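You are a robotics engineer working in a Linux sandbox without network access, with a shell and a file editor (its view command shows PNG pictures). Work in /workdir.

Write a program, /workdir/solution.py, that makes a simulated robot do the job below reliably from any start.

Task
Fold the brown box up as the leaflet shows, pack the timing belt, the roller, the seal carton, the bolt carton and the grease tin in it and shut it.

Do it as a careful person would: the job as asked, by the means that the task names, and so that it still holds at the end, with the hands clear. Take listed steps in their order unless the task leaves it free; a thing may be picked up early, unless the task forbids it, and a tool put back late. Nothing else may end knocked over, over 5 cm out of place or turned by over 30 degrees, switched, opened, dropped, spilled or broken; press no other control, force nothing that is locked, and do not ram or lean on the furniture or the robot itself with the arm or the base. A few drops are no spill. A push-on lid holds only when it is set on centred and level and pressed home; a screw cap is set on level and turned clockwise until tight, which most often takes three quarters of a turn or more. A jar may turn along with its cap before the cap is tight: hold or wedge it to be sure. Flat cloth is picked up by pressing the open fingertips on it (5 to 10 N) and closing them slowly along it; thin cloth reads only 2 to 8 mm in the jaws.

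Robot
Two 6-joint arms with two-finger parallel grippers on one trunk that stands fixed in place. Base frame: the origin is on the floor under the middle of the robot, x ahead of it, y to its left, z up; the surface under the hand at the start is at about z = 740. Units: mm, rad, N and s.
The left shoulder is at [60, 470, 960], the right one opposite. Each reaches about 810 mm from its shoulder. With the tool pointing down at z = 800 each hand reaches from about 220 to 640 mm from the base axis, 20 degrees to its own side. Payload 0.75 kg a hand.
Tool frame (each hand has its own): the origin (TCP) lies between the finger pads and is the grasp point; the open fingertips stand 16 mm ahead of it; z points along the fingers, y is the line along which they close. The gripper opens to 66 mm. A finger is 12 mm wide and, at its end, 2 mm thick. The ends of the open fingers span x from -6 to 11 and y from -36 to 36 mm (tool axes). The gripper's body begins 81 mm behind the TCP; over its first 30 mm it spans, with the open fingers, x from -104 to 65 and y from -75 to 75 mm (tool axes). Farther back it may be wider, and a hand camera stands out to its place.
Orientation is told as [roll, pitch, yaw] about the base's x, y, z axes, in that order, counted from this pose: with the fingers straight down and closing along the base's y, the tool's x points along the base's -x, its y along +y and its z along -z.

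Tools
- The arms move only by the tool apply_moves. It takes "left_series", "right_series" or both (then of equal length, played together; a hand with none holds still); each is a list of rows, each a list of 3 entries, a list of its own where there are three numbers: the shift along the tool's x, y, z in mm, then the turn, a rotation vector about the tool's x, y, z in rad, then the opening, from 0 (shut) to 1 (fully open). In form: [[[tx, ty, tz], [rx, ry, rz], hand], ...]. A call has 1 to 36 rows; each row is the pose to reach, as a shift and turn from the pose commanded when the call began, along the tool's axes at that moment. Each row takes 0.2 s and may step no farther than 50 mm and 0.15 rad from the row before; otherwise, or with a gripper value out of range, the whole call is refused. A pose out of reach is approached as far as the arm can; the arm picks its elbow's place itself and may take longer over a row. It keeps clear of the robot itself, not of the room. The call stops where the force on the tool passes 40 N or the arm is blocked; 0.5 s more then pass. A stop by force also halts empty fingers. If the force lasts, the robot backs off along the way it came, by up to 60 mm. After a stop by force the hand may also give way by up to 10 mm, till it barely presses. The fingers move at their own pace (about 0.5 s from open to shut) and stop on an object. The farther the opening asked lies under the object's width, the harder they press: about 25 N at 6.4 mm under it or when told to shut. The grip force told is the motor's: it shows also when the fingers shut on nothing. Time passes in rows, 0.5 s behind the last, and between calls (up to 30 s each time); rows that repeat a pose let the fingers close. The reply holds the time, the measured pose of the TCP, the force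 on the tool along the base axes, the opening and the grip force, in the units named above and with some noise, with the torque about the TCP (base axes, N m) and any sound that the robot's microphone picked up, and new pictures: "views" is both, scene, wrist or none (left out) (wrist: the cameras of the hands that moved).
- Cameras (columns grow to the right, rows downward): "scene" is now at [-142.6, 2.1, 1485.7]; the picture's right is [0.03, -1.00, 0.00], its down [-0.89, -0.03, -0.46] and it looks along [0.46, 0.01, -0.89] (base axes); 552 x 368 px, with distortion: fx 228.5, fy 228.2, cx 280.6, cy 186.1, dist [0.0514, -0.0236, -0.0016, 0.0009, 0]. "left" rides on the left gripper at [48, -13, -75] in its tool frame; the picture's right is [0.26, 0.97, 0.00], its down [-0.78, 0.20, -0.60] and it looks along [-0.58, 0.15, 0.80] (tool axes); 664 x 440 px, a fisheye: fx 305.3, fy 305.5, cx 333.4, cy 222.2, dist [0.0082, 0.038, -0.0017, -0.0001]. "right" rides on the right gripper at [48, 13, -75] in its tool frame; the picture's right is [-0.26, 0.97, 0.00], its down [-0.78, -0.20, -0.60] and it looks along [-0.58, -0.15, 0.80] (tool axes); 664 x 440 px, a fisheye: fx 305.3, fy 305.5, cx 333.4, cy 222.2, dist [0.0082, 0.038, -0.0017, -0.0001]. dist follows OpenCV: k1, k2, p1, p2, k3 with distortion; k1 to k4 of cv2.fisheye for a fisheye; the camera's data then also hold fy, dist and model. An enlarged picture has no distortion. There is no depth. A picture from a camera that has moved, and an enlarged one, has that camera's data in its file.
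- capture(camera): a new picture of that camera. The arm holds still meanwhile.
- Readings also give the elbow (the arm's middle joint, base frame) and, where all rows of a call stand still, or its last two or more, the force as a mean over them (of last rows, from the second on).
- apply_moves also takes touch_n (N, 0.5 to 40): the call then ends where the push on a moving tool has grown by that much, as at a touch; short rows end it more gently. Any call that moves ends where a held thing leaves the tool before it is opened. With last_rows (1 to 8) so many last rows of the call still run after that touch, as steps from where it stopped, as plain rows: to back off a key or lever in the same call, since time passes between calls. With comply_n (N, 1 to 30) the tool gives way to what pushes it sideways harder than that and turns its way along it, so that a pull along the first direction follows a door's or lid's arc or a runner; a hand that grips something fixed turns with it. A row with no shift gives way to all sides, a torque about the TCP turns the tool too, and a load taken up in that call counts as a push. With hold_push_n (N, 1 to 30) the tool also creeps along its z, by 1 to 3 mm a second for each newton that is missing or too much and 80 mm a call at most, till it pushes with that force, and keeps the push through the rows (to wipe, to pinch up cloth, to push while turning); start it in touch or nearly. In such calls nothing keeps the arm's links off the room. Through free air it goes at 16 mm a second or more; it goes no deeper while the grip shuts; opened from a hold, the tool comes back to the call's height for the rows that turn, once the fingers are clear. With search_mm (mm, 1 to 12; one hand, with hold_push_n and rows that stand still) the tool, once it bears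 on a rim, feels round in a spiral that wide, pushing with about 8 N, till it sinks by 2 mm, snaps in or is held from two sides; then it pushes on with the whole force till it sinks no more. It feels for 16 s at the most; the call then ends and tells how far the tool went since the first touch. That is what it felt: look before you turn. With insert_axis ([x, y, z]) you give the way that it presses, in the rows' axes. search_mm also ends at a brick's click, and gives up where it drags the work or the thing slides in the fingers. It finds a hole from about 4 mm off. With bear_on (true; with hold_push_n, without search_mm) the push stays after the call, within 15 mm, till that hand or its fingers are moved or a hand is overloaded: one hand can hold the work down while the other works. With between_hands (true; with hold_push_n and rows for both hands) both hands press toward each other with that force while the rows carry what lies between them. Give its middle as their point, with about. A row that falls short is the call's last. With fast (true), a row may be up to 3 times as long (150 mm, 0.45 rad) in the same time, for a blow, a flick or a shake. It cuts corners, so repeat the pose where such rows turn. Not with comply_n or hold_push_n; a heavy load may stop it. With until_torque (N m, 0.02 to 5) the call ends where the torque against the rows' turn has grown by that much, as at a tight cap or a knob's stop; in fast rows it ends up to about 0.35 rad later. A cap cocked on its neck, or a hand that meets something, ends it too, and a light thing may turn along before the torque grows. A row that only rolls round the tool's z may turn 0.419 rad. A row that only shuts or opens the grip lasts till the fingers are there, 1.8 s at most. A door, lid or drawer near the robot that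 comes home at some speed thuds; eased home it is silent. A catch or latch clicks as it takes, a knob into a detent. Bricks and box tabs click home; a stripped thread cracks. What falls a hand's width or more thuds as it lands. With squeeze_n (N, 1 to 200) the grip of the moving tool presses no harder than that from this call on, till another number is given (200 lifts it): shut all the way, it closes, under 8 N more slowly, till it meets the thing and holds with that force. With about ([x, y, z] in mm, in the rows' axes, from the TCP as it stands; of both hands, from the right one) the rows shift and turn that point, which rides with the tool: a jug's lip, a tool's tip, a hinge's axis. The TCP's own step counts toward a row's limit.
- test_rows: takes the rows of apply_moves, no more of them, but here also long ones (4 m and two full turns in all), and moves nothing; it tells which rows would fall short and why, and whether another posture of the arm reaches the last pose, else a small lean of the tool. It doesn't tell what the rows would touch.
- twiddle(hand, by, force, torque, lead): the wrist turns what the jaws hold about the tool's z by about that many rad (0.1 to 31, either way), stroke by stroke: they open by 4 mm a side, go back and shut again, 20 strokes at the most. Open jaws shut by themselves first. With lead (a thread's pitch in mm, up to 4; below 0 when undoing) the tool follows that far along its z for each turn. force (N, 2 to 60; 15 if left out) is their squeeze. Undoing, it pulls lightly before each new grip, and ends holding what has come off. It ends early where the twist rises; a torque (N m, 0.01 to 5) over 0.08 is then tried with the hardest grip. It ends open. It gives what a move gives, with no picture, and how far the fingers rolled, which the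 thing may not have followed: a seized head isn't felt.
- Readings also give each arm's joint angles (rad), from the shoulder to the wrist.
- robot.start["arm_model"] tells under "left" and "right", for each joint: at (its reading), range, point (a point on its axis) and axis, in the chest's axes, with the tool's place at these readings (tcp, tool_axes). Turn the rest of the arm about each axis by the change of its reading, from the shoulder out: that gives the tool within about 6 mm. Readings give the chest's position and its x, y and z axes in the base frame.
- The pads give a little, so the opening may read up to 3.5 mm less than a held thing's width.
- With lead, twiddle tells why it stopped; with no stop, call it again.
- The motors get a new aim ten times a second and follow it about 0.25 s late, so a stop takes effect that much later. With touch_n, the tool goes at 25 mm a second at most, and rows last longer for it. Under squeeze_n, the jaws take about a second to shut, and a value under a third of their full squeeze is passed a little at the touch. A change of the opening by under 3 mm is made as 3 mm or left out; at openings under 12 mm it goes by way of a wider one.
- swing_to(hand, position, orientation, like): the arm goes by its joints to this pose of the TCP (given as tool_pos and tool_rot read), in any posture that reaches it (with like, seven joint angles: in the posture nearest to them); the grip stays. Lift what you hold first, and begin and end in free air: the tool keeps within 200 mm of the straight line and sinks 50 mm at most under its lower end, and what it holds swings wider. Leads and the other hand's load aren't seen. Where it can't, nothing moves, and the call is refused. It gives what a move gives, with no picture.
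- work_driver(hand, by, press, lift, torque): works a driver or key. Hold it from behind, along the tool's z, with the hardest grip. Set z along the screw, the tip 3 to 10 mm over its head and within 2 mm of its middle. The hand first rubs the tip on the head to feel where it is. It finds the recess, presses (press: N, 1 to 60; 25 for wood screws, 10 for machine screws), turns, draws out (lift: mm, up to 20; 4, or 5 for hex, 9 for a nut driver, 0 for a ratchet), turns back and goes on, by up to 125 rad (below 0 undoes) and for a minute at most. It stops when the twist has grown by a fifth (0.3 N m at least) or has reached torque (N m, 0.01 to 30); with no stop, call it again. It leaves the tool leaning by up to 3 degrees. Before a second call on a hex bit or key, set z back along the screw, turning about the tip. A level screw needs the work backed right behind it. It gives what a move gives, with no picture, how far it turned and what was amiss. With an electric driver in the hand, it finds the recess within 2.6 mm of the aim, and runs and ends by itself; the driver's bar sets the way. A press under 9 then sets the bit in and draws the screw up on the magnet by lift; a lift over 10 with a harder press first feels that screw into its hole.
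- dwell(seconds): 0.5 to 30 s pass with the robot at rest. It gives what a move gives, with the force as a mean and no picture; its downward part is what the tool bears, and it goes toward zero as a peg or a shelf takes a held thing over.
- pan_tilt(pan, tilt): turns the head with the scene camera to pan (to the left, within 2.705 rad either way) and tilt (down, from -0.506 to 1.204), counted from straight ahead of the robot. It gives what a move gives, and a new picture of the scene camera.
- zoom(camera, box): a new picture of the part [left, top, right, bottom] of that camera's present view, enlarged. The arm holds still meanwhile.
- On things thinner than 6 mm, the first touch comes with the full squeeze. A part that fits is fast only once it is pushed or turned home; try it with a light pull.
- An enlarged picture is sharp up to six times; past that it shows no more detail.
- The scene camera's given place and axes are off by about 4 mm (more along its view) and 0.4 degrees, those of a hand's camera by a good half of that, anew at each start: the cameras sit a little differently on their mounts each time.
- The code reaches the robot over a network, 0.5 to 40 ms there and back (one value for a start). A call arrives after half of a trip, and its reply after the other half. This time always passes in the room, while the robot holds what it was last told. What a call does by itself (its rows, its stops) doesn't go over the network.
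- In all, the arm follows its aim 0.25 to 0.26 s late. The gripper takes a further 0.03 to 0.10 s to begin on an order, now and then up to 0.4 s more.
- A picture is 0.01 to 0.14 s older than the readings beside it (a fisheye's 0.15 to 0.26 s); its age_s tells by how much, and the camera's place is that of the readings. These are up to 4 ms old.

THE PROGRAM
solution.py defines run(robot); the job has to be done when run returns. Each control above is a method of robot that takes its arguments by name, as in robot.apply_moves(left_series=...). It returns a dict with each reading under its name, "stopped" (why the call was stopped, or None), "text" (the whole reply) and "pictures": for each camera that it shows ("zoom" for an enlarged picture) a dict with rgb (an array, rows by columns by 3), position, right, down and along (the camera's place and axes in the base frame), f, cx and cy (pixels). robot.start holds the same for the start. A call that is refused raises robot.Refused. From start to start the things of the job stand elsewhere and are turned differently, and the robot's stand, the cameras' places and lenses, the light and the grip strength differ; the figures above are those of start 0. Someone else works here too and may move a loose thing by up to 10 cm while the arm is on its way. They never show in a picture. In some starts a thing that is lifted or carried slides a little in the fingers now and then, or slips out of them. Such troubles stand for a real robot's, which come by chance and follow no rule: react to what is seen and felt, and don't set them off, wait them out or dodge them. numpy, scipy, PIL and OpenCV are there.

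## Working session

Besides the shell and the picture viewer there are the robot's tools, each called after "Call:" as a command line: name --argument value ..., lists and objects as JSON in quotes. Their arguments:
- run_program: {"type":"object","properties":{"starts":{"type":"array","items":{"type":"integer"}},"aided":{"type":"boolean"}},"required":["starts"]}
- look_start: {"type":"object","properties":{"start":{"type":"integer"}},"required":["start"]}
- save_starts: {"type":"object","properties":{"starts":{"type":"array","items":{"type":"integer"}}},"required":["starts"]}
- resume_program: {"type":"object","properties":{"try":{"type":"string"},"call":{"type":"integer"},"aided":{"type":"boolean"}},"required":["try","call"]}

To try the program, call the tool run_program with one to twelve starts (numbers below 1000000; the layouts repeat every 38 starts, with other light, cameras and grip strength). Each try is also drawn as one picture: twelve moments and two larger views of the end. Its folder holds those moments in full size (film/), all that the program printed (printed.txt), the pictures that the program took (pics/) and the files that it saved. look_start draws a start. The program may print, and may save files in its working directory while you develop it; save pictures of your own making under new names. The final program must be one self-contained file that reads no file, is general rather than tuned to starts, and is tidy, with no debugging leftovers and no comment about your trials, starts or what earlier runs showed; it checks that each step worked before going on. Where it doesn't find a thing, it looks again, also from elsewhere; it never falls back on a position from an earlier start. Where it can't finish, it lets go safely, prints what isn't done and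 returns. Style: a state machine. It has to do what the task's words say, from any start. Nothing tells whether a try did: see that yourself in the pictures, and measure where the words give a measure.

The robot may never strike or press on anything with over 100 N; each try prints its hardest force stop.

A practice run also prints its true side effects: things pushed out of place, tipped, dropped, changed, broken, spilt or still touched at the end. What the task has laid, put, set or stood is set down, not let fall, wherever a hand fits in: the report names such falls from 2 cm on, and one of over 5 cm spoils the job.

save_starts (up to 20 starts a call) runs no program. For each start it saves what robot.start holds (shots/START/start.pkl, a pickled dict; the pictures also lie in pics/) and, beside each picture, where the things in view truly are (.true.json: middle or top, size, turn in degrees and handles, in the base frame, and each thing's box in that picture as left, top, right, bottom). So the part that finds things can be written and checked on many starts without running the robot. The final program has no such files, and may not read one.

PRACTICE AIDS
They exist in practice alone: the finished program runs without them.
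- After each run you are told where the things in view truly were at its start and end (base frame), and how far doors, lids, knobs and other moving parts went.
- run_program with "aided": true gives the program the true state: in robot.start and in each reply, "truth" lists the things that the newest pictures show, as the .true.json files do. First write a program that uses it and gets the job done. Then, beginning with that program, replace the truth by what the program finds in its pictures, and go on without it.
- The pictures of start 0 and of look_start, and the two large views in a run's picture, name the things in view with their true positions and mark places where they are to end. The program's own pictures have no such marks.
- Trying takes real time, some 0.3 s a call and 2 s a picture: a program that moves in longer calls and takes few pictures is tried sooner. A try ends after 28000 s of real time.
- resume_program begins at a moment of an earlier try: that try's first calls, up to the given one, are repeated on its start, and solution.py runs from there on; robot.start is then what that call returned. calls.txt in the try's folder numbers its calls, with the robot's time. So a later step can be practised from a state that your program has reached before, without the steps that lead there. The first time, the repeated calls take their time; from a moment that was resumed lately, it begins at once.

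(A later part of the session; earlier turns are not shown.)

```bash
cd /workdir/dev; cat mk.sh last.sh; cat base.py kin.py mo.py
```

```text
cd /workdir; (sed '/^class Bot/,$d' dev/base.py; cat dev/kin.py dev/mo.py dev/fold.py dev/$1.py) > solution.py
d=$(ls -d /workdir/runs/* | tail -1); echo $d; grep -v '^ *$' $d/printed.txt | cut -c1-${1:-200}
import numpy as np, pickle, time
from scipy.spatial.transform import Rotation as Rot
np.set_printoptions(precision=1, suppress=True, linewidth=200)
R0 = np.diag([-1.0, 1.0, -1.0])
def rpy2R(r): return Rot.from_euler('xyz', r).as_matrix() @ R0
def R2rpy(R): return Rot.from_matrix(R @ R0).as_euler('xyz')
def rv(v): return Rot.from_rotvec(v).as_matrix()
def logR(R): return Rot.from_matrix(R).as_rotvec()
def unit(v): v=np.asarray(v,float); return v/np.linalg.norm(v)
def frame(z, y):
    z=unit(z); y=np.asarray(y,float); y=unit(y-z*(y@z)); return np.column_stack([np.cross(y,z),y,z])
class Bot:
    def __init__(s, robot):
        s.r=robot; s.last=robot.start; s.cmd={}; s.log=[]; s.grip={}
        for h in ('left','right'):
            s.cmd[h]=s.pose(h); s.grip[h]=min(1.0,s.last[h+'_grip_width']/66.0)
    def pose(s,h): return np.array(s.last[h+'_tool_pos'],float), rpy2R(s.last[h+'_tool_rot'])
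    def rows(s,h,way,step,turn):
        p0,Q0=s.cmd[h]; p,Q,g=p0,Q0,s.grip[h]; out=[]
        for w in way:
            p1=np.asarray(w[0],float); Q1=w[1]; g1=w[2] if len(w)>2 and w[2] is not None else g
            d=logR(Q.T@Q1); n=max(1,int(np.ceil(max(np.linalg.norm(p1-p)/step,np.linalg.norm(d)/turn)+1e-6)))
            for k in range(1,n+1):
                out.append((p+(p1-p)*k/n,Q@rv(d*k/n),g1))
            p,Q,g=p1,Q1,g1
        return out
    def move(s,left=None,right=None,step=30,turn=0.12,**kw):
        seq={h:s.rows(h,w,step,turn) for h,w in (('left',left),('right',right)) if w is not None}
        n=max(len(v) for v in seq.values())
        for v in seq.values(): v+= [v[-1]]*(n-len(v))
        views=kw.pop('views',None)
        for i in range(0,n,36):
            a={}
            for h,v in seq.items():
                p0,Q0=s.cmd[h]
                a[h+'_series']=[[(Q0.T@(p-p0)).tolist(),logR(Q0.T@Q).tolist(),float(g)] for p,Q,g in v[i:i+36]]
                e=v[i:i+36][-1]; s.cmd[h]=(e[0],e[1]); s.grip[h]=e[2]
            if views and i+36>=n: a['views']=views
            s.last=s.r.apply_moves(**a,**kw)
            s.notes(); s.log.append((dict(s.cmd),{k:v for k,v in s.last.items() if k not in('pictures','text')}))
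            if s.last['stopped'] or 'out of reach' in s.last['text']:
                pass
                for h in seq: s.cmd[h]=s.pose(h)
                break
        return s.last
    def notes(s):
        for l in s.last['text'].split('\n'):
            if not l.startswith(('stops so far','clock','left_','right_','chest','head pan','left joints','right joints')): print('   NOTE',l)
    def show(s,h,tag=''):
        p,Q=s.pose(h); c,C=s.cmd[h]
        print(tag,h[0],'t',s.last['clock'],'p',p,'p-cmd',p-c,'rot-cmd',np.degrees(logR(Q@C.T)),'F',np.array(s.last[h+'_ft_force']),'w',s.last[h+'_grip_width'])
    def truth(s,r=None):
        return {t['name']:t for t in (r or s.last).get('truth',[])}
SIDE={'left':-1.0,'right':1.0}
SHOULDER={'left':np.array([60.,470.,960.]),'right':np.array([60.,-470.,960.])}
UPPER=np.hypot(59.55,300); BEND=np.arctan2(59.55,300); FORE=300.; HAND=200.
QLO=np.array([-3.054,-1.815,0.035,-3.054,-1.833,-3.054]); QHI=np.array([3.054,1.222,3.107,3.054,2.199,3.054])
def Rx(a): c,s=np.cos(a),np.sin(a); return np.array([[1,0,0],[0,c,-s],[0,s,c]])
def Ry(a): c,s=np.cos(a),np.sin(a); return np.array([[c,0,s],[0,1,0],[-s,0,c]])
def Rz(a): c,s=np.cos(a),np.sin(a); return np.array([[c,-s,0],[s,c,0],[0,0,1]])
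def fk(h,q):
    s=SIDE[h]; A=Rz(s*q[0]); e=SHOULDER[h]+A@Ry(q[1]+BEND)[:,2]*UPPER
    B=A@Ry(q[1]+q[2]); w=e+B[:,2]*FORE
    Q=B@Rz(s*q[3])@Ry(q[4])@Rz(s*q[5])
    return w+Q[:,2]*HAND,Q,e,w
def ik(h,p,Q,flip=False):
    s=SIDE[h]; w=np.asarray(p)-Q[:,2]*HAND-SHOULDER[h]
    q0=s*np.arctan2(w[1],w[0]); r=np.hypot(w[0],w[1]); d=np.linalg.norm(w)
    c=(d*d-UPPER**2-FORE**2)/(2*UPPER*FORE)
    if abs(c)>=1: return None
    e=np.arccos(c); q1=np.arctan2(r,w[2])-np.arctan2(FORE*np.sin(e),UPPER+FORE*c)-BEND; q2=e+BEND
    M=(Rz(s*q0)@Ry(q1+q2)).T@Q
    q4=np.arccos(np.clip(M[2,2],-1,1)); a=np.arctan2(M[1,2],M[0,2]); g=np.arctan2(M[2,1],-M[2,0])
    if flip: q4=-q4; a-=np.pi*np.sign(a); g-=np.pi*np.sign(g)
    return np.array([q0,q1,q2,s*a,q4,s*g])
def q7(q): return [float(v) for v in (q[0],q[1],0,q[2],q[3],q[4],q[5])]
def q6(q): return np.array([q[0],q[1],q[3],q[4],q[5],q[6]])
def best_ik(h,p,Q,near=None):
    c=[q for q in (ik(h,p,Q),) if q is not None and np.all(q>QLO+0.02) and np.all(q<QHI-0.02)]
    if not c: return None
    if near is None: return c[0]
    return min(c,key=lambda q:np.abs(q-near).sum())
def jway(b,h,p,Q,g=None):
    q0=q6(b.last[h+'_joint angles']); q1=best_ik(h,p,Q,q0)
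    assert q1 is not None,('no ik',h,p)
    n=max(2,int(np.ceil(max(np.abs(q1-q0).sum()/0.2,np.linalg.norm(p-b.cmd[h][0])/35))))
    return [fk(h,q0+(q1-q0)*k/n)[:2]+(g,) for k in range(1,n+1)]
def jac(h,q):
    s=SIDE[h]; p,Q,e,w=fk(h,q); A=Rz(s*q[0]); B=A@Ry(q[1]+q[2])
    ax=[s*A[:,2],A[:,1],A[:,1],s*B[:,2],(B@Rz(s*q[3]))[:,1],s*Q[:,2]]; at=[SHOULDER[h],SHOULDER[h],e,w,w,w]
    return np.array([np.r_[np.cross(a,p-o)/1000,a] for a,o in zip(ax,at)]).T
def body(h,q,w):
    """spheres (centre, radius) that cover a hand and its forearm"""
    p,Q,e,wr=fk(h,q); a=w/2
    S=[(-2,y,-83,23) for y in (-58,-29,0,29,58)]+[(x,0,-113,29) for x in (-10,-40,-70,-95)]+[(50,15*SIDE[h],-79,17),(0,0,-150,38),(0,0,-195,42)]
    for s in (1,-1): S+=[(-12,s*(a+17),-48,17),(10,s*(a+17),-48,17),(0,s*(a+11),-22,16),(2,s*(a+6),-4,10),(3,s*(a+2),10,6)]
    S=np.array(S,float); F=wr+np.outer(np.linspace(.15,1,7),e-wr)
    return np.vstack([p+S[:,:3]@Q.T,F]),np.r_[S[:,3],[36]*7]
def gap(A,B): return (np.linalg.norm(A[0][:,None]-B[0],axis=2)-A[1][:,None]-B[1]).min()
import copy,glob
COMPL=np.array([15,3.3,3.8,11,4.5,80])*1e-3
LAGP=np.array([2,6,6,2,1,3])*1e-3; LAGM=np.array([-2,-19,-6,-2,-6,-2])*1e-3
HANDS=('left','right'); Z3=np.zeros(3); UP=np.array([0,0,1.]); TIPX=3.4
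OFF3={'right':np.radians([-0.35,-0.27,0.36,1.39,-1.01,4.17]),'left':np.radians([0.14,-0.05,0.06,-0.75,0.16,0.4])}
SEEN={}; STRICT=True
class Rig:
    def __init__(s,robot,off=None):
        s.r=robot; s.last=robot.start; s.off=off or {h:np.zeros(6) for h in HANDS}
        s.cmd={h:s.read(h) for h in HANDS}; s.grip={h:s.width(h) for h in HANDS}
        s.lag={h:(LAGP+LAGM)/2 for h in HANDS}; s.push={h:Z3 for h in HANDS}; s.aim={h:s.q(h) for h in HANDS}
        s.hist={}; s.restore(); RIG[:]=[s]
    def key(s): return (round(s.last['clock'],1),)+tuple(np.round(np.r_[s.last['left_tool_pos'],s.last['right_tool_pos']]))
    def keep(s):
        s.hist[s.key()]=copy.deepcopy((s.cmd,s.grip,s.lag,s.push,s.aim)); pickle.dump(s.hist,open('st.pkl','wb'))
    def restore(s):
        if s.last['clock']<.5: return
        best=None
        for f in sorted(glob.glob('/workdir/runs/*/st.pkl'))[-25:]:
            for k,v in pickle.load(open(f,'rb')).items():
                if isinstance(k,tuple):
                    e=np.abs(np.subtract(k,s.key())).sum()
                    if best is None or e<=best[0]: best=(e,v,f)
        print('restored',best[0],best[2]); s.cmd,s.grip,s.lag,s.push,s.aim=best[1]
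    def still(s,h,n): q=s.aim[h]; return [(q,s.lag[h],s.push[h],s.grip[h],None)]*n
    def wait(s,h,t): return s.play(**{h:s.still(h,max(1,int(t/.2)))})
    def settle(s,h,t,side=0,tol=1.,n=4,mask=(1,1,1),**k):
        for i in range(n):
            e=(t-s.tip(h,side))*mask
            if np.linalg.norm(e)<tol: break
            q=s.aim[h]; J=jac(h,q)[:3]; C=(J*COMPL)@J.T*1000; f=s.push[h]+np.linalg.solve(C+.5*np.eye(3),e)
            s.go(h,(t,fk(h,q)[1],s.grip[h],f,1),side=side,**k)
    def read(s,h): return np.array(s.last[h+'_tool_pos'],float),rpy2R(s.last[h+'_tool_rot'])
    def width(s,h): return min(66.,s.last[h+'_grip_width'])
    def q(s,h):
        q=q6(s.last[h+'_joint angles']); p,Q=s.read(h); p0,Q0=fk(h,q)[:2]; J=jac(h,q)
        return q+np.linalg.solve(J.T@J+1e-4*np.eye(6),J.T@np.r_[(p-p0)/1000,logR(Q@Q0.T)])+s.off[h]
    def pose(s,h): return fk(h,s.q(h))[:2]
    def tip(s,h,side=0):
        p,Q=s.pose(h); return p+Q@[TIPX,side*s.width(h)/2,16]
    def plan(s,h,way,side=0,step=25,turn=0.1):
        """way: (tip point, Q, opening mm, push force[, rows]); the tip is that of finger `side`"""
        q=s.aim[h]; p,Q=fk(h,q)[:2]; w=s.grip[h]; lag=s.lag[h]; f=s.push[h]; out=[]
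        at=lambda w:np.array([TIPX,side*w/2,16]); t=p+Q@at(w)
        for e in way:
            t1,Q1,w1,f1=e[:4]; f1=np.asarray(f1,float); d=logR(Q.T@Q1)
            n=e[4] if len(e)>4 else max(1,int(np.ceil(max(np.linalg.norm(t1-t)/step,np.linalg.norm(d)/turn,np.linalg.norm(f1-f)/6,abs(side*(w1-w))/6))))
            for k in range(1,n+1):
                u=k/n; Qk=Q@rv(d*u); wk=w+(w1-w)*u; fu=f+(f1-f)*u
                qn=best_ik(h,t+(t1-t)*u-Qk@at(wk),Qk,q); assert qn is not None,(h,t,t1)
                lag=np.clip(lag+(qn-q)*4,LAGM,LAGP); q=qn
                tau=jac(h,q).T@np.r_[fu,np.cross(Qk@at(wk)/1000,fu)]
                out.append((q,lag,fu,wk,q-s.off[h]+lag+COMPL*tau))
            t,Q,f,w=t1,Q1,f1,w1
        return out
    def jplan(s,h,t,Q,w,side=0):
        q0=s.aim[h]; p=t-Q@[TIPX,side*w/2,16]; q1=best_ik(h,p,Q,q0); assert q1 is not None,(h,t)
        n=max(2,int(np.ceil(max(np.abs(q1-q0).sum()/0.2,np.linalg.norm(p-fk(h,q0)[0])/35))))
        lag=np.clip(s.lag[h]+(q1-q0)*4,LAGM,LAGP); o=HANDS[h=='left']; O=body(o,s.aim[o],s.grip[o]); g=min(gap(body(h,q,w),O) for q in np.linspace(q0,q1,n+1))
        if g<15: print('GAP',round(g))
        return [(q,lag,Z3,w,q-s.off[h]+lag) for q in np.linspace(q0,q1,n+1)[1:]]
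    def play(s,kw={},**plans):
        rows={}
        for h,pl in plans.items():
            p,Q=s.cmd[h]; rows[h]=[]
            for e in pl:
                p1,Q1=(p,Q) if e[4] is None else fk(h,e[4])[:2]; d=logR(Q.T@Q1); n=int(max(np.linalg.norm(p1-p)/48,np.linalg.norm(d)/.145))+1
                rows[h]+=[(p+(p1-p)*k/n,Q@rv(d*k/n),e) for k in range(1,n+1)]; p,Q=p1,Q1
        n=max(map(len,rows.values()))
        for v in rows.values(): v+=[v[-1]]*(n-len(v))
        for i in range(0,n,36):
            a={}
            for h,v in rows.items():
                p0,Q0=s.cmd[h]; v=v[i:i+36]
                a[h+'_series']=[[(Q0.T@(p-p0)).tolist(),logR(Q0.T@Q).tolist(),float(np.clip(e[3]/66,0,1))] for p,Q,e in v]
                s.cmd[h]=v[-1][:2]; s.aim[h],s.lag[h],s.push[h],s.grip[h]=v[-1][2][:4]
            s.last=s.r.apply_moves(**a,**kw)
            for l in s.last['text'].split('\n'):
                if not l.startswith(('stops so far','clock','left_','right_','chest','head pan','left joints','right joints')): print('   NOTE',l)
            if s.last['stopped'] or 'out of reach' in s.last['text']:
                old=dict(s.cmd); other=[h for h in HANDS if h not in rows]
                for h in (HANDS if s.last['stopped'] else rows):
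                    s.cmd[h]=s.read(h)
                    if h in rows: s.aim[h]=s.q(h); s.push[h]=Z3
                if 'held thing' in s.last['text']:
                    for h in other: e=(s.aim[h],s.lag[h],s.push[h],s.grip[h],ik(h,*old[h])); s.play(**{h:[e,e]})
                s.keep(); assert not STRICT or 'held thing' in s.last['text'],angs(s); return False
            s.keep()
        return True
    def go(s,h,*way,kw={},**k): return s.play(kw,**{h:s.plan(h,way,**k)})
    def truth(s): d={t['name']:t for t in s.last.get('truth',[])}; SEEN.update(d); return d
LASTA={}
def angs(b):
    t=b.truth(); t={n:v for n,v in t.items() if n=='brown box' or abs(v.get('now',0)-LASTA.get(n,-99))>1.5}; LASTA.update({n:v.get('now',0) for n,v in t.items()}); s=' '.join(f"{''.join(w[0] for w in n.split()[2:]) if n!='brown box lid flap' else 'flap'}={v['now']:.0f}" for n,v in sorted(t.items()) if n.startswith('brown') and 'now' in v)
    if 'brown box' in t: s+=f" box {[int(v) for v in t['brown box']['centre']]} {t['brown box']['yaw']:.0f}"+(f" tilt {t['brown box']['tilt']}" if t['brown box']['tilt'] else '')
    return s
RIG=[]
def margin(h,poses):
    m=9; q=None; o=HANDS[h=='left']; O=body(o,RIG[0].aim[o],RIG[0].grip[o])
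    for t,Q in poses:
        p=t-Q@[TIPX,0,16]; q0=q; q=best_ik(h,p,Q,q)
        if q is None or (q0 is not None and np.abs(q-q0).max()>2): return -1
        m=min(m,(q-QLO).min(),(QHI-q).min(),(600-np.linalg.norm(p-Q[:,2]*HAND-SHOULDER[h]))/100,gap(body(h,q,66),O)/100)
    return m
class Lab:
    def __init__(s,robot,o=(470.75,-45.57),yaw=-4.75,off=OFF3):
        s.b=Rig(robot,off); s.o=np.r_[o,740.]; s.B=Rz(np.radians(yaw))
    def W(s,*p): return s.o+s.B@np.array(p,float)
    def sh(s,h,tag=''):
        b=s.b; print(tag,h[0],'+',(b.tip(h,1)-s.o)@s.B,'-',(b.tip(h,-1)-s.o)@s.B,'F',np.array(b.last[h+'_ft_force'])@s.B,'w',b.last[h+'_grip_width'],b.last[h+'_grasp_force'],angs(b))
    def Q(s,d,tilt,sg=1):
        """fingers lean so that they point along d (box frame) by tilt degrees; closing axis +y along sg*d"""
        d=s.B@unit(d); t=np.radians(tilt); return frame(d*np.sin(t)-UP*np.cos(t),sg*(d*np.cos(t)+UP*np.sin(t)))
    def locate(s):
        t=s.b.truth(); c=t['brown box']; A=[(0,0)]; P=[c['centre'][:2]]
        for n,p in (('left side',(-101.5,0)),('right side',(101.5,0)),('front wall',(0,-91.6)),('back wall',(0,91.6))):
            if 'brown box '+n in t: A.append(p); P.append(t['brown box '+n]['pivot'][:2])
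        A=np.array(A,float); P=np.array(P); a=A-A.mean(0); p=P-P.mean(0); y0=np.radians(c['yaw'])
        y=np.arctan2((a[:,0]*p[:,1]-a[:,1]*p[:,0]).sum()+3000*np.sin(y0),(a*p).sum()+3000*np.cos(y0))
        s.B=Rz(y); s.o=np.r_[P.mean(0)-s.B[:2,:2]@A.mean(0),740.]; s.yaw=np.degrees(y)
    def ang(s,n,d=0): s.b.truth(); return SEEN.get('brown box '+n,{}).get('now',d)
    def park(s,h,p=None,Q=R0):
        b=s.b; b.play(**{h:b.jplan(h,np.array([300,-SIDE[h]*400,980.]) if p is None else p,Q,66)})
    def hop(s,h,t,Q,w,side=0,z=110):
        b=s.b; t0=b.tip(h); Q0=fk(h,b.aim[h])[1]
        if t0[2]<740+z-10: b.go(h,(np.r_[t0[:2],740+z],Q0,b.grip[h],Z3))
        b.play(**{h:b.jplan(h,np.r_[t[:2],max(t[2],740+z)],Q,w,side)}); b.go(h,(t,Q,w,Z3),side=side)
    def drag2(s,o,yaw,at={'left':(-50,250),'right':(-50,-60)},P=20):
        b=s.b; s.locate(); Q=s.Q((0,1,0),0); D=-P*UP; B=Rz(np.radians(yaw)); Q1=B@s.B.T@Q; t0={}; t1={}
        for h,a in at.items():
            t0[h]=s.W(*a,4); t1[h]=np.r_[o,740]+B@np.r_[a,4]; s.hop(h,t0[h]+UP*10,Q,66)
        b.play(**{h:b.plan(h,[(t0[h],Q,66,D)],step=5) for h in at})
        t1={h:t1[h]+b.tip(h)-t0[h] for h in at}; t0={h:b.tip(h) for h in at}
        for k in range(3):
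            e={h:(t1[h]-b.tip(h))*[1,1,0] for h in at}; m=max(np.linalg.norm(v) for v in e.values()); print('drag',e)
            if m<5: break
            n=int(m/8)+2; F={h:D+.5*P*e[h]/max(np.linalg.norm(e[h]),4)*(1+.15*k) for h in at}
            b.play(**{h:b.plan(h,[(t1[h]-e[h],fk(h,b.aim[h])[1],66,F[h],2),(t1[h],Q1,66,F[h],n)]) for h in at})
        b.play(**{h:b.plan(h,[(b.tip(h),Q1,66,D,2),(b.tip(h),Q1,66,Z3,3),(b.tip(h)+UP*60,Q1,66,Z3,3)]) for h in at}); s.locate(); print(s.o,s.yaw)
    def drag(s,h,at,o,yaw,d=(0,1,0)):
        b=s.b; s.locate(); Q=s.Q(d,0); P=np.array([0,0,-25.]); t=s.W(*at,4)
        s.hop(h,t+UP*10,Q,66); b.go(h,(t,Q,66,P),step=5)
        B=Rz(np.radians(yaw)); t=np.r_[o,740]+B@np.r_[at,4]; Q=B@s.B.T@Q
        b.go(h,(t,Q,66,P),step=10,turn=.04); s.sh(h,'dragged'); b.go(h,(t,Q,66,Z3),(t+UP*30,Q,66,Z3)); s.locate(); print(s.o,s.yaw)
```

```bash
cd /workdir/dev; cat fold.py lid.py pack.py
```

```text
KH=0.35
def moment(th,top=0):
    top=max(top,th); rest=max(0,.68*(top-15)); return max(0,np.radians(th-rest))
def aimQ(L,y,lean):
    """closing axis y (box frame); lean: vector (deg) toward which the body leans"""
    lean=np.array(lean,float); return L.B@rv(np.cross(UP,np.radians(lean)))@frame(-UP,y)
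def hold(L,h,at,toward,lean=40,P=28,w=66,sg=1):
    toward=np.array(toward,float); Q=aimQ(L,sg*np.cross(-UP,toward),toward*lean); t=L.W(*at,4+5*np.sin(np.radians(lean)))
    L.hop(h,t+UP*10,Q,w); L.b.go(h,(t,Q,w,-P*UP),step=5); L.sh(h,'hold')
def unhold(L,h):
    b=L.b; Q=fk(h,b.aim[h])[1]; t=b.tip(h); b.go(h,(t,Q,b.grip[h],Z3),(t+UP*70,Q,b.grip[h],Z3))
class Sweep:
    def __init__(s,L,h,name,hinge,d,Lf,pitch,lean=12,k=KH,deep=12,extra=0):
        s.__dict__.update(locals()); s.b=L.b; s.d=np.array(d,float); s.H=L.W(*hinge,1.5); s.u=L.B@s.d; s.bias=np.zeros(3)
        c=[]
        for s.sg in (1,-1):
            s.Q=aimQ(L,s.sg*s.d,-s.d*lean+np.array(pitch)); c.append((min(.3,margin(h,[(s.at(t)[0]+s.u*33,s.Q) for t in (0,45,90,140)]))+.01*(s.Q[:,0]@L.B@np.array(pitch)>0),s.sg,s.Q))
        m,s.sg,s.Q=max(c,key=lambda e:e[0])
    def axes(s,th): t=np.radians(th); return -s.u*np.cos(t)+UP*np.sin(t),s.u*np.sin(t)+UP*np.cos(t)
    def at(s,th,top=0,th0=0):
        e,n=s.axes(th); f=min(s.lean+5,90); c=np.interp(th,[25,70],[0,s.deep]); c=max(c,min(th0/3,6))
        t=s.H+s.Lf*e-1.5*n-c*s.axes(max(th,90-f))[0]; t[2]=max(t[2],741.4)
        r=s.Lf-(c if th>90-f else 0); T=s.k*moment(th,top)/r*1000+s.extra*np.interp(th,[133,145,160],[0,5,8])
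        return t,T*n-e*np.interp(th,[30,65],[8,0])
    def now(s):
        v=s.b.tip(s.h,-s.sg)-s.H; r=np.hypot(v@s.u,v[2]); return np.degrees(np.arctan2(v[2],-v@s.u)+1.5/r),r
    def sh(s,t):
        b=s.b; h=s.h; a,r=s.now()
        print(t,f'ang {a:.0f} r {r:.0f} bias',s.bias@s.L.B,'F',np.array(b.last[h+'_ft_force'])@s.L.B,angs(b))
    def go(s,T,**k):
        ok=s.b.go(s.h,*[(lambda e:(e[0]+s.bias,s.Q,66,e[1]))(s.at(t,**k)) for t in T],side=-s.sg); return ok
    def run(s,th0,top):
        b=s.b; h=s.h; t,F=s.at(th0,th0=th0); m0=th0/.68+15 if th0>2 else 0; k=dict(top=m0,th0=th0)
        out=t-s.u*9; D=-6*UP*(th0<4); s.L.hop(h,out+UP*8,s.Q,66,-s.sg)
        b.go(h,(out,s.Q,66,D,2),(t,s.Q,66,D+F*.5,3),(t,s.Q,66,D+F,2),side=-s.sg)
        th=th0
        for t1 in (30,60,90,top-30,top-12,top-4,top,top,top):
            if t1<th or t1>top: continue
            s.go(np.linspace(th,t1,int((t1-th)/6)+2)[1:],**k); th=t1
            if th>=60:
                e=s.at(th,**k)[0]-b.tip(h,-s.sg); a,n=s.axes(th); s.bias+=n*(e@n)*.9+a*(e@a)*.3*(th>=90)
        b.wait(h,2); s.sh('held'); rest=max(th0,.65*(top-15)); top=max(top,m0)
        for t in np.linspace(th,rest,3)[1:]:
            s.bias*=.3; s.go(np.linspace(th,t,6)[1:],top=top); th=t
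        t=s.at(rest)[0]-s.u*12; b.go(h,(t,s.Q,66,Z3),(t+UP*50,s.Q,66,Z3),side=-s.sg); s.sh('off')
class Pinch:
    def __init__(s,L,h,name,hinge,d,Lf,pitch=(0,0,0),a=10):
        s.__dict__.update(locals()); s.b=L.b; s.d=np.array(d,float); s.I=L.W(*(np.r_[hinge,4]+a*s.d)); s.P=np.array([0,0,-25.]); c=[]
        for s.sg in (1,-1):
            s.Q0=aimQ(L,s.sg*s.d,pitch); P=[(lambda e:(e[0]-s.sg*e[1][:,1]*25,e[1]))(s.pin(f,50)) for f in (-2,10,20,30,45)]
            c.append((min(.3,margin(h,P))+.01*(s.Q0[:,0]@L.B@np.array(pitch)>0),s.sg,s.Q0))
        m,s.sg,s.Q0=max(c,key=lambda e:e[0]); print('pinch',name,round(m,2),s.sg)
    def sh(s,t):
        b=s.b; h=s.h; L=s.L; e=(b.tip(h,s.sg)-s.I)@L.B
        print(t,'in',e,'F',np.array(b.last[h+'_ft_force'])@L.B,'w',b.last[h+'_grip_width'],b.last[h+'_grasp_force'],angs(b))
    def pin(s,phi,w,under=0):
        s.phi=phi; Q=rv(np.cross(UP,s.L.B@s.d)*np.radians(phi))@s.Q0; return (s.I-s.sg*Q[:,1]*under/2,Q,w-under,s.P)
    def D(s,th):
        t=np.radians(th); return np.array([s.a+s.Lf*np.cos(t)+1.5*np.sin(t),s.Lf*np.sin(t)-1.5*np.cos(t)-1.5])
    def touch(s,th,phi):
        x,z=s.D(th); f=np.radians(phi); c=z*np.cos(f)-x*np.sin(f); return c,x*np.cos(f)+z*np.sin(f)-c*0.087
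    def roll(s,th,c):
        x,z=s.D(th); return np.degrees(np.arctan2(z,x)-np.arcsin(min(1,c/np.hypot(x,z))))
    def go(s,*w,**k): return s.b.go(s.h,*w,side=s.sg,**k)
    def stroke(s,th0,phimax=45):
        w0=min(66,s.a+s.Lf+8); Q=s.pin(-1.8,w0)[1]
        s.L.hop(s.h,s.I+UP*9,Q,w0,s.sg,z=60); s.go((s.I,Q,w0,[0,0,-3]),(s.I,Q,w0,s.P),step=5)
        c,w=s.touch(th0,-1.8); c=c if th0>5 else -1
        s.go(s.pin(-1.8,w),s.pin(-1.8,w-3,6),kw=dict(squeeze_n=11))
        T=[t for t in np.arange(th0+5,150,5) if s.roll(t,c)<=phimax]
        s.go(*[s.pin(s.roll(t,c),s.touch(t,s.roll(t,c))[1]-3,6) for t in T]); s.sh(f'to {T[-1]:.0f} phi {s.phi:.0f}')
        s.go(s.pin(s.phi,66),kw=dict(squeeze_n=200)); e=s.pin(s.phi/2,66); s.go(e,e[:3]+(Z3,),(e[0]+UP*50,e[1],66,Z3)); s.sh('off')
def ear(L,h,sx,sy,top,a0=-18,lean=30,r=45,z=17):
    b=L.b; Q=aimQ(L,(-sy,0,0),(0,sy*lean,0)); side=-sx*sy; H=np.array([sx*103.,sy*88.2,z])
    def ax(a): a=np.radians(a); return L.B@[-sx*np.sin(a),sy*np.cos(a),0],L.B@[-sx*np.cos(a),-sy*np.sin(a),0]
    def gap(a): a=np.radians(a); return 1.5+4.2*abs(np.sin(a))+2*max(0,-np.cos(a))
    def at(a,m=0): e,n=ax(a); return L.W(*H)+r*e-gap(a)*n-UP*np.interp(a,[40,140],[0,4]),n*.13*moment(a,m)/r*1000
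    def now(): v=(b.tip(h,side)-L.W(*H))@L.B; a=np.degrees(np.arctan2(-sx*v[0],sy*v[1])); R=np.hypot(v[0],v[1]); return np.array([a+np.degrees(gap(a+8)/R),R,v[2]])
    def go(A,m=0): b.go(h,*[(at(a,m)[0]+bias,Q,66,at(a,m)[1]) for a in A],side=side)
    t=L.W(sx*(118+60*np.sin(np.radians(max(0,-a0)))),sy*(88+r*np.cos(np.radians(a0))),z); L.hop(h,t,Q,66,side,z=65); bias=t-b.tip(h,side); a0-=4; go([a0])
    for a1 in (0,30,70,top-38,top-18,top-6,top):
        go(np.linspace(a0,a1,int((a1-a0)/9)+2)[1:]); a0=a1; e=at(a1)[0]-b.tip(h,side); u,n=ax(a1)
        a1 in(0,top) and print('ear',a1,now(),np.array(b.last[h+'_ft_force'])@L.B,angs(b)); bias=bias+.8*e-.5*u*(e@u)
    b.wait(h,2); rest=.64*(top-15)
    for a1 in (top-25,rest-12):
        bias=bias*.3; go(np.linspace(a0,a1,5)[1:],top); a0=a1
    b.go(h,(at(a0)[0]-Q[:,2]*65,Q,66,Z3),side=side); print('off',angs(b))

def chain(A,r):
    """mid-plane point r along the inner wall and the wall's direction, in (Y, z)"""
    a=np.radians(np.cumsum(A)); e=np.c_[-np.cos(a),np.sin(a)]; return np.array([-91.6,1.5])+np.array([48.1,6.7,r])@e,np.degrees(a[2])
def front(L,h,X=0):
    b=L.b; th=L.ang('wall top',6)+L.ang('inner wall',13); bias=np.zeros(3)
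    def pose(A,lean,w,c,F,extra=0):
        E,a=chain(A,45.9); t=np.radians(a); n=np.array([np.sin(t),np.cos(t)]); f=np.radians(max(a,90+23-lean) if a<100 else a)
        p=E-1.5*n-c*np.array([-np.cos(f),np.sin(f)])-np.array([np.interp(a,[150,200],[2,0]),0]); p[1]=max(p[1],3)
        return L.W(X,*p)+bias,aimQ(L,(0,1,0),(0,-lean,0)),w,L.B@np.r_[0,F*n+[extra,0]]
    def go(*S):
        assert b.go(h,*[pose(*e) for e in S],side=1,step=8,turn=.06) or print(angs(b)); e=pose(*S[-1])[0]-bias-b.tip(h,1)
        print(S[-1][0],'err',e@L.B,'F',np.array(b.last[h+'_ft_force'])@L.B,'w',b.last[h+'_grip_width'],angs(b)); return e
    A0=(0,th/2,th/2); t,Q,w,F=pose(A0,46,0,9,0); L.hop(h,t-L.B[:,1]*12,Q,0,1,z=60)
    go((A0,46,0,9,0,2))
    bias+=.7*go(((10,th/2+3,th/2+3),46,0,8,1,2),((24,15,22),46,0,8,2,2))
    bias+=.7*go(((45,17,24),44,20,8,3,0),((60,20,25),42,50,8,3,0))
    bias+=.7*go(((70,26,27),40,66,8,3,0))
    bias+=.7*go(((75,36,33),35,66,8,3,0))
    go(((78,50,44),28,66,8,4,0))
    go(((80,64,54),17,58,8,5,0))
    go(((83,75,63),10,44,9,5,0))
    go(((86,84,73),5,27,10,4,2))
    go(((90,90,90),0,5,12,0,3))
    go(((90,90,90),-3,0,12,0,6))
def lidpt(tb,tl,s,h=0):
    a=np.radians(tb); c=np.radians(tb+tl); u=np.array([np.cos(c),np.sin(c)])
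    return np.array([91.6,1.5])+48.1*np.array([np.cos(a),np.sin(a)])+s*u+h*np.array([-u[1],u[0]])
def pegQ(L,lean):
    Q=aimQ(L,(1,0,0),(0,lean,0)); return Q if (Q[:,0]@L.B[:,1])<0 else Q@Rz(np.pi)
def peg(L,tb,tl,s,lean,F=0,extra=0):
    c=np.radians(tb+tl); p=lidpt(tb,tl,s,-6); n=np.array([-np.sin(c),np.cos(c)]); f=np.radians(90+12-lean)
    if f>c: p=lidpt(tb,tl,173,-6)-(173-s)*np.array([np.cos(f),np.sin(f)])
    return L.W(0,*p),pegQ(L,lean),0,L.B@np.r_[0,F*n+[extra,0]]
def lidang(L):
    t=L.b.truth(); v=(np.array(SEEN['brown box lid']['pivot'])-L.W(0,91.6,1.5))@L.B; return np.degrees(np.arctan2(v[2],v[1])),L.ang('lid')
def pickplace(L,h,name,c,yaw,wid,to,closeaxis):
    b=L.b; best=[]
    dirs=np.radians(yaw+90+np.array([0,180] if name in('timing belt','bolt carton') else [0,90,180,270] if name=='seal carton' else range(0,360,30)))
    for a in dirs:
        for lean in (0,10,-10,20,-20,30,-30):
            y=np.array([np.cos(a),np.sin(a),0]); Q=rv(y*np.radians(lean))@frame(-UP,y)
            t=np.r_[c[:2],753]+Q[:,2]*4/-Q[2,2]
            for a2 in (closeaxis,closeaxis+180):
                T=Rz(np.radians(a2+L.yaw)-a); Q2=T@Q; t2=L.W(*to,3)+T@(t-np.r_[c[:2],740])
                m=min(margin(h,[(t+UP*90,Q),(t,Q)]),margin(h,[(t2+UP*90,Q2),(t2,Q2)]))
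                best.append((min(m,.25)-abs(lean)*.002,t,Q,t2,Q2,lean))
    m,t,Q,t2,Q2,lean=max(best,key=lambda e:e[0]); print(name,'margin',m,'lean',lean)
    L.hop(h,t+UP*30,Q,66,z=130); b.settle(h,t+UP*30); f=b.push[h]; b.go(h,(t,Q,66,f),step=10); b.settle(h,t)
    b.go(h,(t,Q,0,b.push[h],3)); print('grip',b.last[h+'_grip_width'],b.last[h+'_grasp_force'],b.last[h+'_ft_force'])
    b.go(h,(t+UP*100,Q,0,Z3)); b.wait(h,1); print('lifted',b.tip(h)-t,b.last[h+'_grip_width'],b.last[h+'_ft_force'],b.truth().get(name))
    b.go(h,(t+UP*150,Q,0,Z3))
    if h=='left': b.play(**{h:b.jplan(h,np.array([540,200,900.]),Q2,0)})
    b.play(**{h:b.jplan(h,t2+UP*120,Q2,0)}); b.go(h,(t2+UP*55,Q2,0,Z3)); b.settle(h,t2+UP*55); f=b.push[h]
    b.go(h,(t2+UP*8,Q2,0,f),step=10); b.settle(h,t2+UP*8); f=b.push[h]; b.go(h,(t2,Q2,0,f-3*UP,4)); print('down',b.tip(h)-t2,b.last[h+'_ft_force'])
    w=b.width(h)+9; t2=b.tip(h); b.go(h,(t2,Q2,w,f,3),(t2-Q2[:,2]*110,Q2,w,f)); T=b.truth()[name]; print('placed',(T['centre']-L.o)@L.B,T['yaw'],T['tilt'],angs(b))
    if h=='left': b.play(**{h:b.jplan(h,np.array([540,200,900.]),Q2,66)})
```

```bash
cd /workdir/dev; for f in e22 e25 e26 e27 e28 e30 e38 e40; do echo "#### $f"; cat $f.py; done
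```

```text
#### e22
def raise_flap(L,h,name,hinge,d,Lf,pitch,top,lean=0):
    for k in range(3):
        L.locate(); th=L.ang(name)
        if th>28: break
        Pinch(L,h,name,hinge,d,Lf,pitch).stroke(th)
    L.locate(); Sweep(L,h,name,hinge,d,Lf,pitch,lean).run(L.ang(name),top)
def run(robot):
    L=Lab(robot); b=L.b; W=L.W; h='right'
    L.drag2((380,-135),0)
    L.park('right')
    hold(L,'left',(0,55),(0,1,0))
    for s,n in ((1,'right side'),(-1,'left side')):
        raise_flap(L,h,n,(s*101.5,-50),(-s,0,0),48.2,(0,-10,0),144); L.sh('left')
    print(' '*2000)
#### e25
def run(robot):
    L=Lab(robot); b=L.b; W=L.W; L.locate(); S=((1,'right side'),(-1,'left side'))
    for s,n in S: Sweep(L,'right',n,(s*101.5,-50),(-s,0,0),48.2,(0,-10,0),0,extra=1).run(82,152)
    for sx in (1,-1): ear(L,'right',sx,-1,144,-28,lean=27)
    unhold(L,'left'); L.park('left'); L.locate()
    hold(L,'right',(0,-20),(0,-1,0),lean=25,w=30)
    for sx in (-1,1): ear(L,'left',sx,1,146,-28,lean=35)
    L.park('left'); unhold(L,'right'); L.locate()
    for k in range(2): Pinch(L,'right','inner wall',(-15,-143),(0,1,0),49.3,a=9).stroke(12*k,40)
    L.park('right'); hold(L,'left',(0,45),(0,1,0),40,w=8); L.locate(); print('clock',b.last['clock'])
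    for s,n in S: Sweep(L,'right',n,(s*101.5,-50),(-s,0,0),48.2,(0,-10,0),0).run(L.ang(n),96)
    print('clock',b.last['clock'])
    front(L,'right')
    print(' '*2000)
#### e26
def run(robot):
    L=Lab(robot); b=L.b; W=L.W; L.locate(); S=((1,'right side'),(-1,'left side'))
    for sx in (-1,1): ear(L,'left',sx,1,146,-37,lean=35 if sx<0 else 42)
    L.park('left'); unhold(L,'right'); L.locate()
    for k in range(2): Pinch(L,'right','inner wall',(-15,-143),(0,1,0),49.3,a=9).stroke(12*k,40)
    L.park('right'); hold(L,'left',(0,45),(0,1,0),40,w=8); L.locate(); print('clock',b.last['clock'])
    for s,n in S: Sweep(L,'right',n,(s*101.5,-50),(-s,0,0),48.2,(0,-10,0),0).run(L.ang(n),96)
    print('clock',b.last['clock'])
    front(L,'right')
    print(' '*2000)
#### e27
import cv2
exec(open('/workdir/dev/cam.py').read())
def zoomat(L,cam,P,half,name):
    r=L.b.r; pic=r.capture(camera=cam)['pictures'][cam]; c=Cam(pic); u,v=c.project(P); H,Wd=pic['rgb'].shape[:2]
    box=[int(max(0,u-half*1.5)),int(max(0,v-half)),int(min(Wd,u+half*1.5)),int(min(H,v+half))]; print(cam,u,v)
    z=r.zoom(camera=cam,box=box)['pictures']['zoom']['rgb']; cv2.imwrite(name+'.png',z[...,::-1]); cv2.imwrite(name+'_f.png',pic['rgb'][...,::-1])
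def run(robot):
    L=Lab(robot); b=L.b; W=L.W; L.locate(); h='left'
    def sh(t):
        b.truth(); print(t,'tip',(b.tip(h)-L.o)@L.B,'F',np.array(b.last[h+'_ft_force'])@L.B,'w',b.last['right_grip_width'],b.last['right_grasp_force'],[SEEN.get('brown box '+n,{}).get('now') for n in ('front wall','wall top','inner wall')])
    b.go('right',(b.tip('right'),fk('right',b.aim['right'])[1],0,-6*UP,3)); unhold(L,'left'); L.locate(); print(L.o)
    d=unit([-.45,.9,0]); Q=aimQ(L,np.cross(-UP,d),d*56); print(Q[:,0])
    L.hop('left',W(-68,-88,72),Q,0,z=80); sh('over')
    for F in (3,8,13,18,23,28):
        b.go(h,(W(-68,-88,56),Q,0,-F*UP,3)); sh(F)
    b.go(h,(W(-68,-88,75),Q,0,Z3,3)); sh('off')
    b.go('right',(b.tip('right'),fk('right',b.aim['right'])[1],40,Z3,3),kw=dict(squeeze_n=200)); sh('open')
    print(' '*2000)
#### e28
import cv2
exec(open('/workdir/dev/cam.py').read())
def zoomat(L,cam,P,half,name):
    r=L.b.r; pic=r.capture(camera=cam)['pictures'][cam]; c=Cam(pic); u,v=c.project(P); H,Wd=pic['rgb'].shape[:2]
    box=[int(max(0,u-half*1.5)),int(max(0,v-half)),int(min(Wd,u+half*1.5)),int(min(H,v+half))]; print(cam,u,v)
    z=r.zoom(camera=cam,box=box)['pictures']['zoom']['rgb']; cv2.imwrite(name+'.png',z[...,::-1]); cv2.imwrite(name+'_f.png',pic['rgb'][...,::-1])
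def run(robot):
    L=Lab(robot); b=L.b; W=L.W; L.locate(); h='right'
    def sh(t):
        b.truth(); print(t,'tip',(b.tip(h)-L.o)@L.B,'F',np.array(b.last[h+'_ft_force'])@L.B,[SEEN.get('brown box '+n,{}).get('now') for n in ('front wall','wall top','inner wall')])
    L.park('left')
    Q=aimQ(L,(1,0,0),(0,0,0))
    if margin(h,[(W(0,-86,52),Q)])<.2: Q=Q@Rz(np.pi)
    t=W(0,-86,52)
    L.hop(h,t+UP*8,Q,66,z=80); b.settle(h,t+UP*8); sh('over')
    f=b.push[h]*[1,1,0]
    for F in (3,8,13,18,23,28,33):
        b.go(h,(t,Q,66,f-F*UP,3)); sh(F)
    b.go(h,(t+UP*30,Q,66,Z3,3)); sh('off')
    print(' '*2000)
#### e30
def raise_flap(L,h,name,hinge,d,Lf,pitch,top,lean=0,a=10,k=KH):
    for i in range(3):
        L.locate(); th=L.ang(name)
        if th>28: break
        Pinch(L,h,name,hinge,d,Lf,pitch,a=a).stroke(th)
    L.locate(); Sweep(L,h,name,hinge,d,Lf,pitch,lean,k=k,deep=10).run(L.ang(name),top)
def run(robot):
    L=Lab(robot); b=L.b; W=L.W; L.locate()
    hold(L,'right',(0,168),(0,-1,0),lean=36,w=20,sg=-1,P=24)
    for s,n in ((1,'right lid wing'),(-1,'left lid wing')):
        raise_flap(L,'left',n,(s*97,272),(-s,0,0),40,(0,4,0),152,k=.28); L.sh('right'); L.park('left',W(0,400,130),fk('left',b.aim['left'])[1]); L.park('left',W(0,400,130),aimQ(L,(1,0,0),(0,0,0)))
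    print('clock',b.last['clock'])
    raise_flap(L,'left','lid flap',(0,312.7),(0,-1,0),40,(0,0,0),158,k=.3)
    print(' '*2000)
#### e38
exec(open('/workdir/dev/lid.py').read()); exec(open('/workdir/dev/pack.py').read())
def raise_flap(L,h,name,hinge,d,Lf,pitch,top,lean=0,a=10,k=KH):
    for i in range(3):
        L.locate(); th=L.ang(name)
        if th>22: break
        Pinch(L,h,name,hinge,d,Lf,pitch,a=a).stroke(th)
    L.locate(); Sweep(L,h,name,hinge,d,Lf,pitch,lean,k=k,deep=10).run(L.ang(name),top)
def run(robot):
    L=Lab(robot); b=L.b; W=L.W; L.locate(); h='left'
    raise_flap(L,'left','lid flap',(0,312.7),(0,-1,0),40,(0,0,0),96,k=.3)
    unhold(L,'right'); b.go('right',(W(0,100,130),fk('right',b.aim['right'])[1],20,Z3))
    Q=aimQ(L,(1,0,0),(0,-20,0)); Q=Q if Q[2,0]<0 else Q@Rz(np.pi); t=W(101.5,-42,27)
    L.hop('right',t+UP*35,Q,30,z=110); b.settle('right',t+UP*35); f=b.push['right']; b.go('right',(t,Q,30,f)); b.go('right',(t,Q,0,f,2),(t,Q,0,f-10*UP,3)); L.locate(); L.sh('right')
    Q=pegQ(L,0); L.hop(h,W(-97,265,22),Q,24); b.settle(h,W(-97,265,22)); b.go(h,(W(-97,265,22),Q,0,Z3,2),kw=dict(squeeze_n=12)); b.wait(h,1); L.sh(h)
    for t in (30,60):
        b.go(h,*[(W(-97,*lidpt(u*.56,u*.44,125.3,20.5)),pegQ(L,-u*.3),0,UP*1) for u in np.linspace(t-30,t,5)[1:]]); L.sh(h,t); print(lidang(L))
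    b.wait(h,1); u=24; b.go(h,*[(W(-97,*lidpt(u*.56,u*.44,125.3,20.5)),pegQ(L,-u*.3),0,Z3) for u in (50,40,30,24)]); t=b.tip(h); Q=pegQ(L,-7)
    b.go(h,(t,Q,24,Z3,2),(t+UP*60,Q,24,Z3),kw=dict(squeeze_n=200)); L.sh(h,'off')
    tb,tl=lidang(L); print(tb,tl); t,Q,w,F=peg(L,tb,tl,152,50)
    L.hop(h,t+L.B@[0,60,0],Q,0,z=150)
    def go(*S): b.go(h,*[peg(L,*e) for e in S],step=15); print(S[-1],np.round(lidang(L)),np.array(b.last[h+'_ft_force']),angs(b))
    go((tb,tl,152,50),(28,10,150,50,1),(47,13,150,50,1),(62,14,150,50,1),(76,14,140,50,1),(90,16,130,45,1)); go((70,10,140,50),(36,2,150,50))
    t=b.tip(h); b.go(h,(t+[0,120,0],Q,0,Z3)); L.park(h,np.array([450,400,950.]))
    h='right'; Q=fk(h,b.aim[h])[1]; t=b.tip(h); b.go(h,(t+np.array([360,-40,740])-L.o,Q,0,-3*UP),step=15); b.go(h,(b.tip(h),Q,0,Z3,3)); L.locate(); print(L.o,L.yaw)
    t=b.tip(h); b.go(h,(t,Q,30,Z3,3),(t-Q[:,2]*90,Q,30,Z3)); L.locate(); print(L.o,L.yaw); print('clock',b.last['clock'])
    pickplace(L,h,'timing belt',np.array([647,-276.]),-160,43,(-55,3),0)
    pickplace(L,h,'roller',np.array([495,-353.]),0,50,(58,-33),90); L.park(h)
    h='left'
    pickplace(L,h,'seal carton',np.array([696,361.]),65,50,(0,36),90)
    pickplace(L,h,'bolt carton',np.array([570,406.]),-100,36,(0,-33),0)
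    tb,tl=lidang(L); print(tb,tl); t,Q,w,F=peg(L,tb,tl,150,50)
    b.play(left=b.jplan(h,np.array([540,400,980.]),Q,0)); b.play(left=b.jplan(h,t+L.B@[0,90,30],Q,0)); b.go(h,(t+L.B@[0,40,0],Q,0,Z3))
    go((tb,tl,150,50),(47,10,150,50,1),(62,14,150,50,1),(76,14,140,50,1),(90,16,130,45,1)); go((90,35,120,42,1),(90,48,120,40,1)); go((90,58,120,40,1))
    go((90,72,120,30,2)); print('clock',b.last['clock'])
    print(' '*2000)
#### e40
exec(open('/workdir/dev/lid.py').read())
def run(robot):
    L=Lab(robot); b=L.b; W=L.W; L.locate(); h='left'; g='right'
    def sh(t): print(t,np.round(lidang(L)),np.array(b.last[h+'_ft_force']),np.array(b.last['right_ft_force']),'A',(b.tip(g,-sg)-L.o)@L.B,'B',(b.tip(g,sg)-L.o)@L.B,angs(b))
    sg=1; w=48
    def flap(tl,ph,r=28):
        a=np.radians(90+tl+ph); u=np.array([np.cos(a),np.sin(a)]); n=np.array([u[1],-u[0]]); return lidpt(90,tl,173)+r*u+2*n
    def strad(tl,A,F=0,P=1):
        S=np.linspace(173,100,300); B=min((lidpt(90,tl,s,-2.5) for s in S),key=lambda B:abs(np.linalg.norm(B-A)-w)+1e3*(B[0]<A[0])); v=B-A; lean=np.degrees(np.arctan2(v[1],v[0]))
        return W(0,*B),aimQ(L,(0,sg,0),(0,-lean,0)),w,f+L.B@[0,F,-P]
    b.go(h,peg(L,90,70,70,48,2),step=10); sh('back')
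    f=Z3; t,Q,w,F=strad(72,flap(72,48)); print(w,margin(g,[(t,Q)]))
    b.play(right=b.jplan(g,t+UP*50,Q,w,sg)); b.go(g,(t+UP*12,Q,w,Z3),side=sg); b.settle(g,t+UP*12,sg); f=b.push[g]; sh('near')
    b.go(g,(t,Q,w,f-UP),side=sg,step=5); sh('on')
    t=b.tip(h); Q=pegQ(L,45); b.go(h,(t+UP*10,Q,0,Z3),(W(0,108,75),Q,0,Z3),(W(0,104,38),Q,0,Z3)); b.settle(h,W(0,104,38)); b.go(h,(W(0,97.5,38),Q,0,b.push[h]+[0,-1,0],3)); sh('backstop')
    b.go(h,(W(0,97.5,38),Q,0,L.B@[0,-2.5,0],2))
    def go(tl,A,F,P=1):
        nonlocal f
        e=strad(tl,np.array(A),F,P); b.go(g,e,side=sg,step=5,turn=.04); sh(np.round(np.r_[tl,A])); d=e[0]-b.tip(g,sg); print('   err',d@L.B); f=f+d/[4,4,2.5]
    for ph in (60,80,103): go(72,flap(72,ph),2)
    go(76,flap(76,103,26),2); go(80,(-79,60),2); go(83,(-85,59),0); go(87,(-89,56),0,2); go(90,(-89,52),0,4); go(90,(-89,52),0,6)
    t=b.tip(g,sg); b.go(g,(t+UP*80,fk(g,b.aim[g])[1],w,Z3),side=sg); sh('right off')
    t=b.tip(h); b.go(h,(t+[0,30,10],pegQ(L,45),0,Z3),step=5); sh('left off')
    for k in range(3): b.wait(h,7); sh(k)
    print(' '*2000)
```

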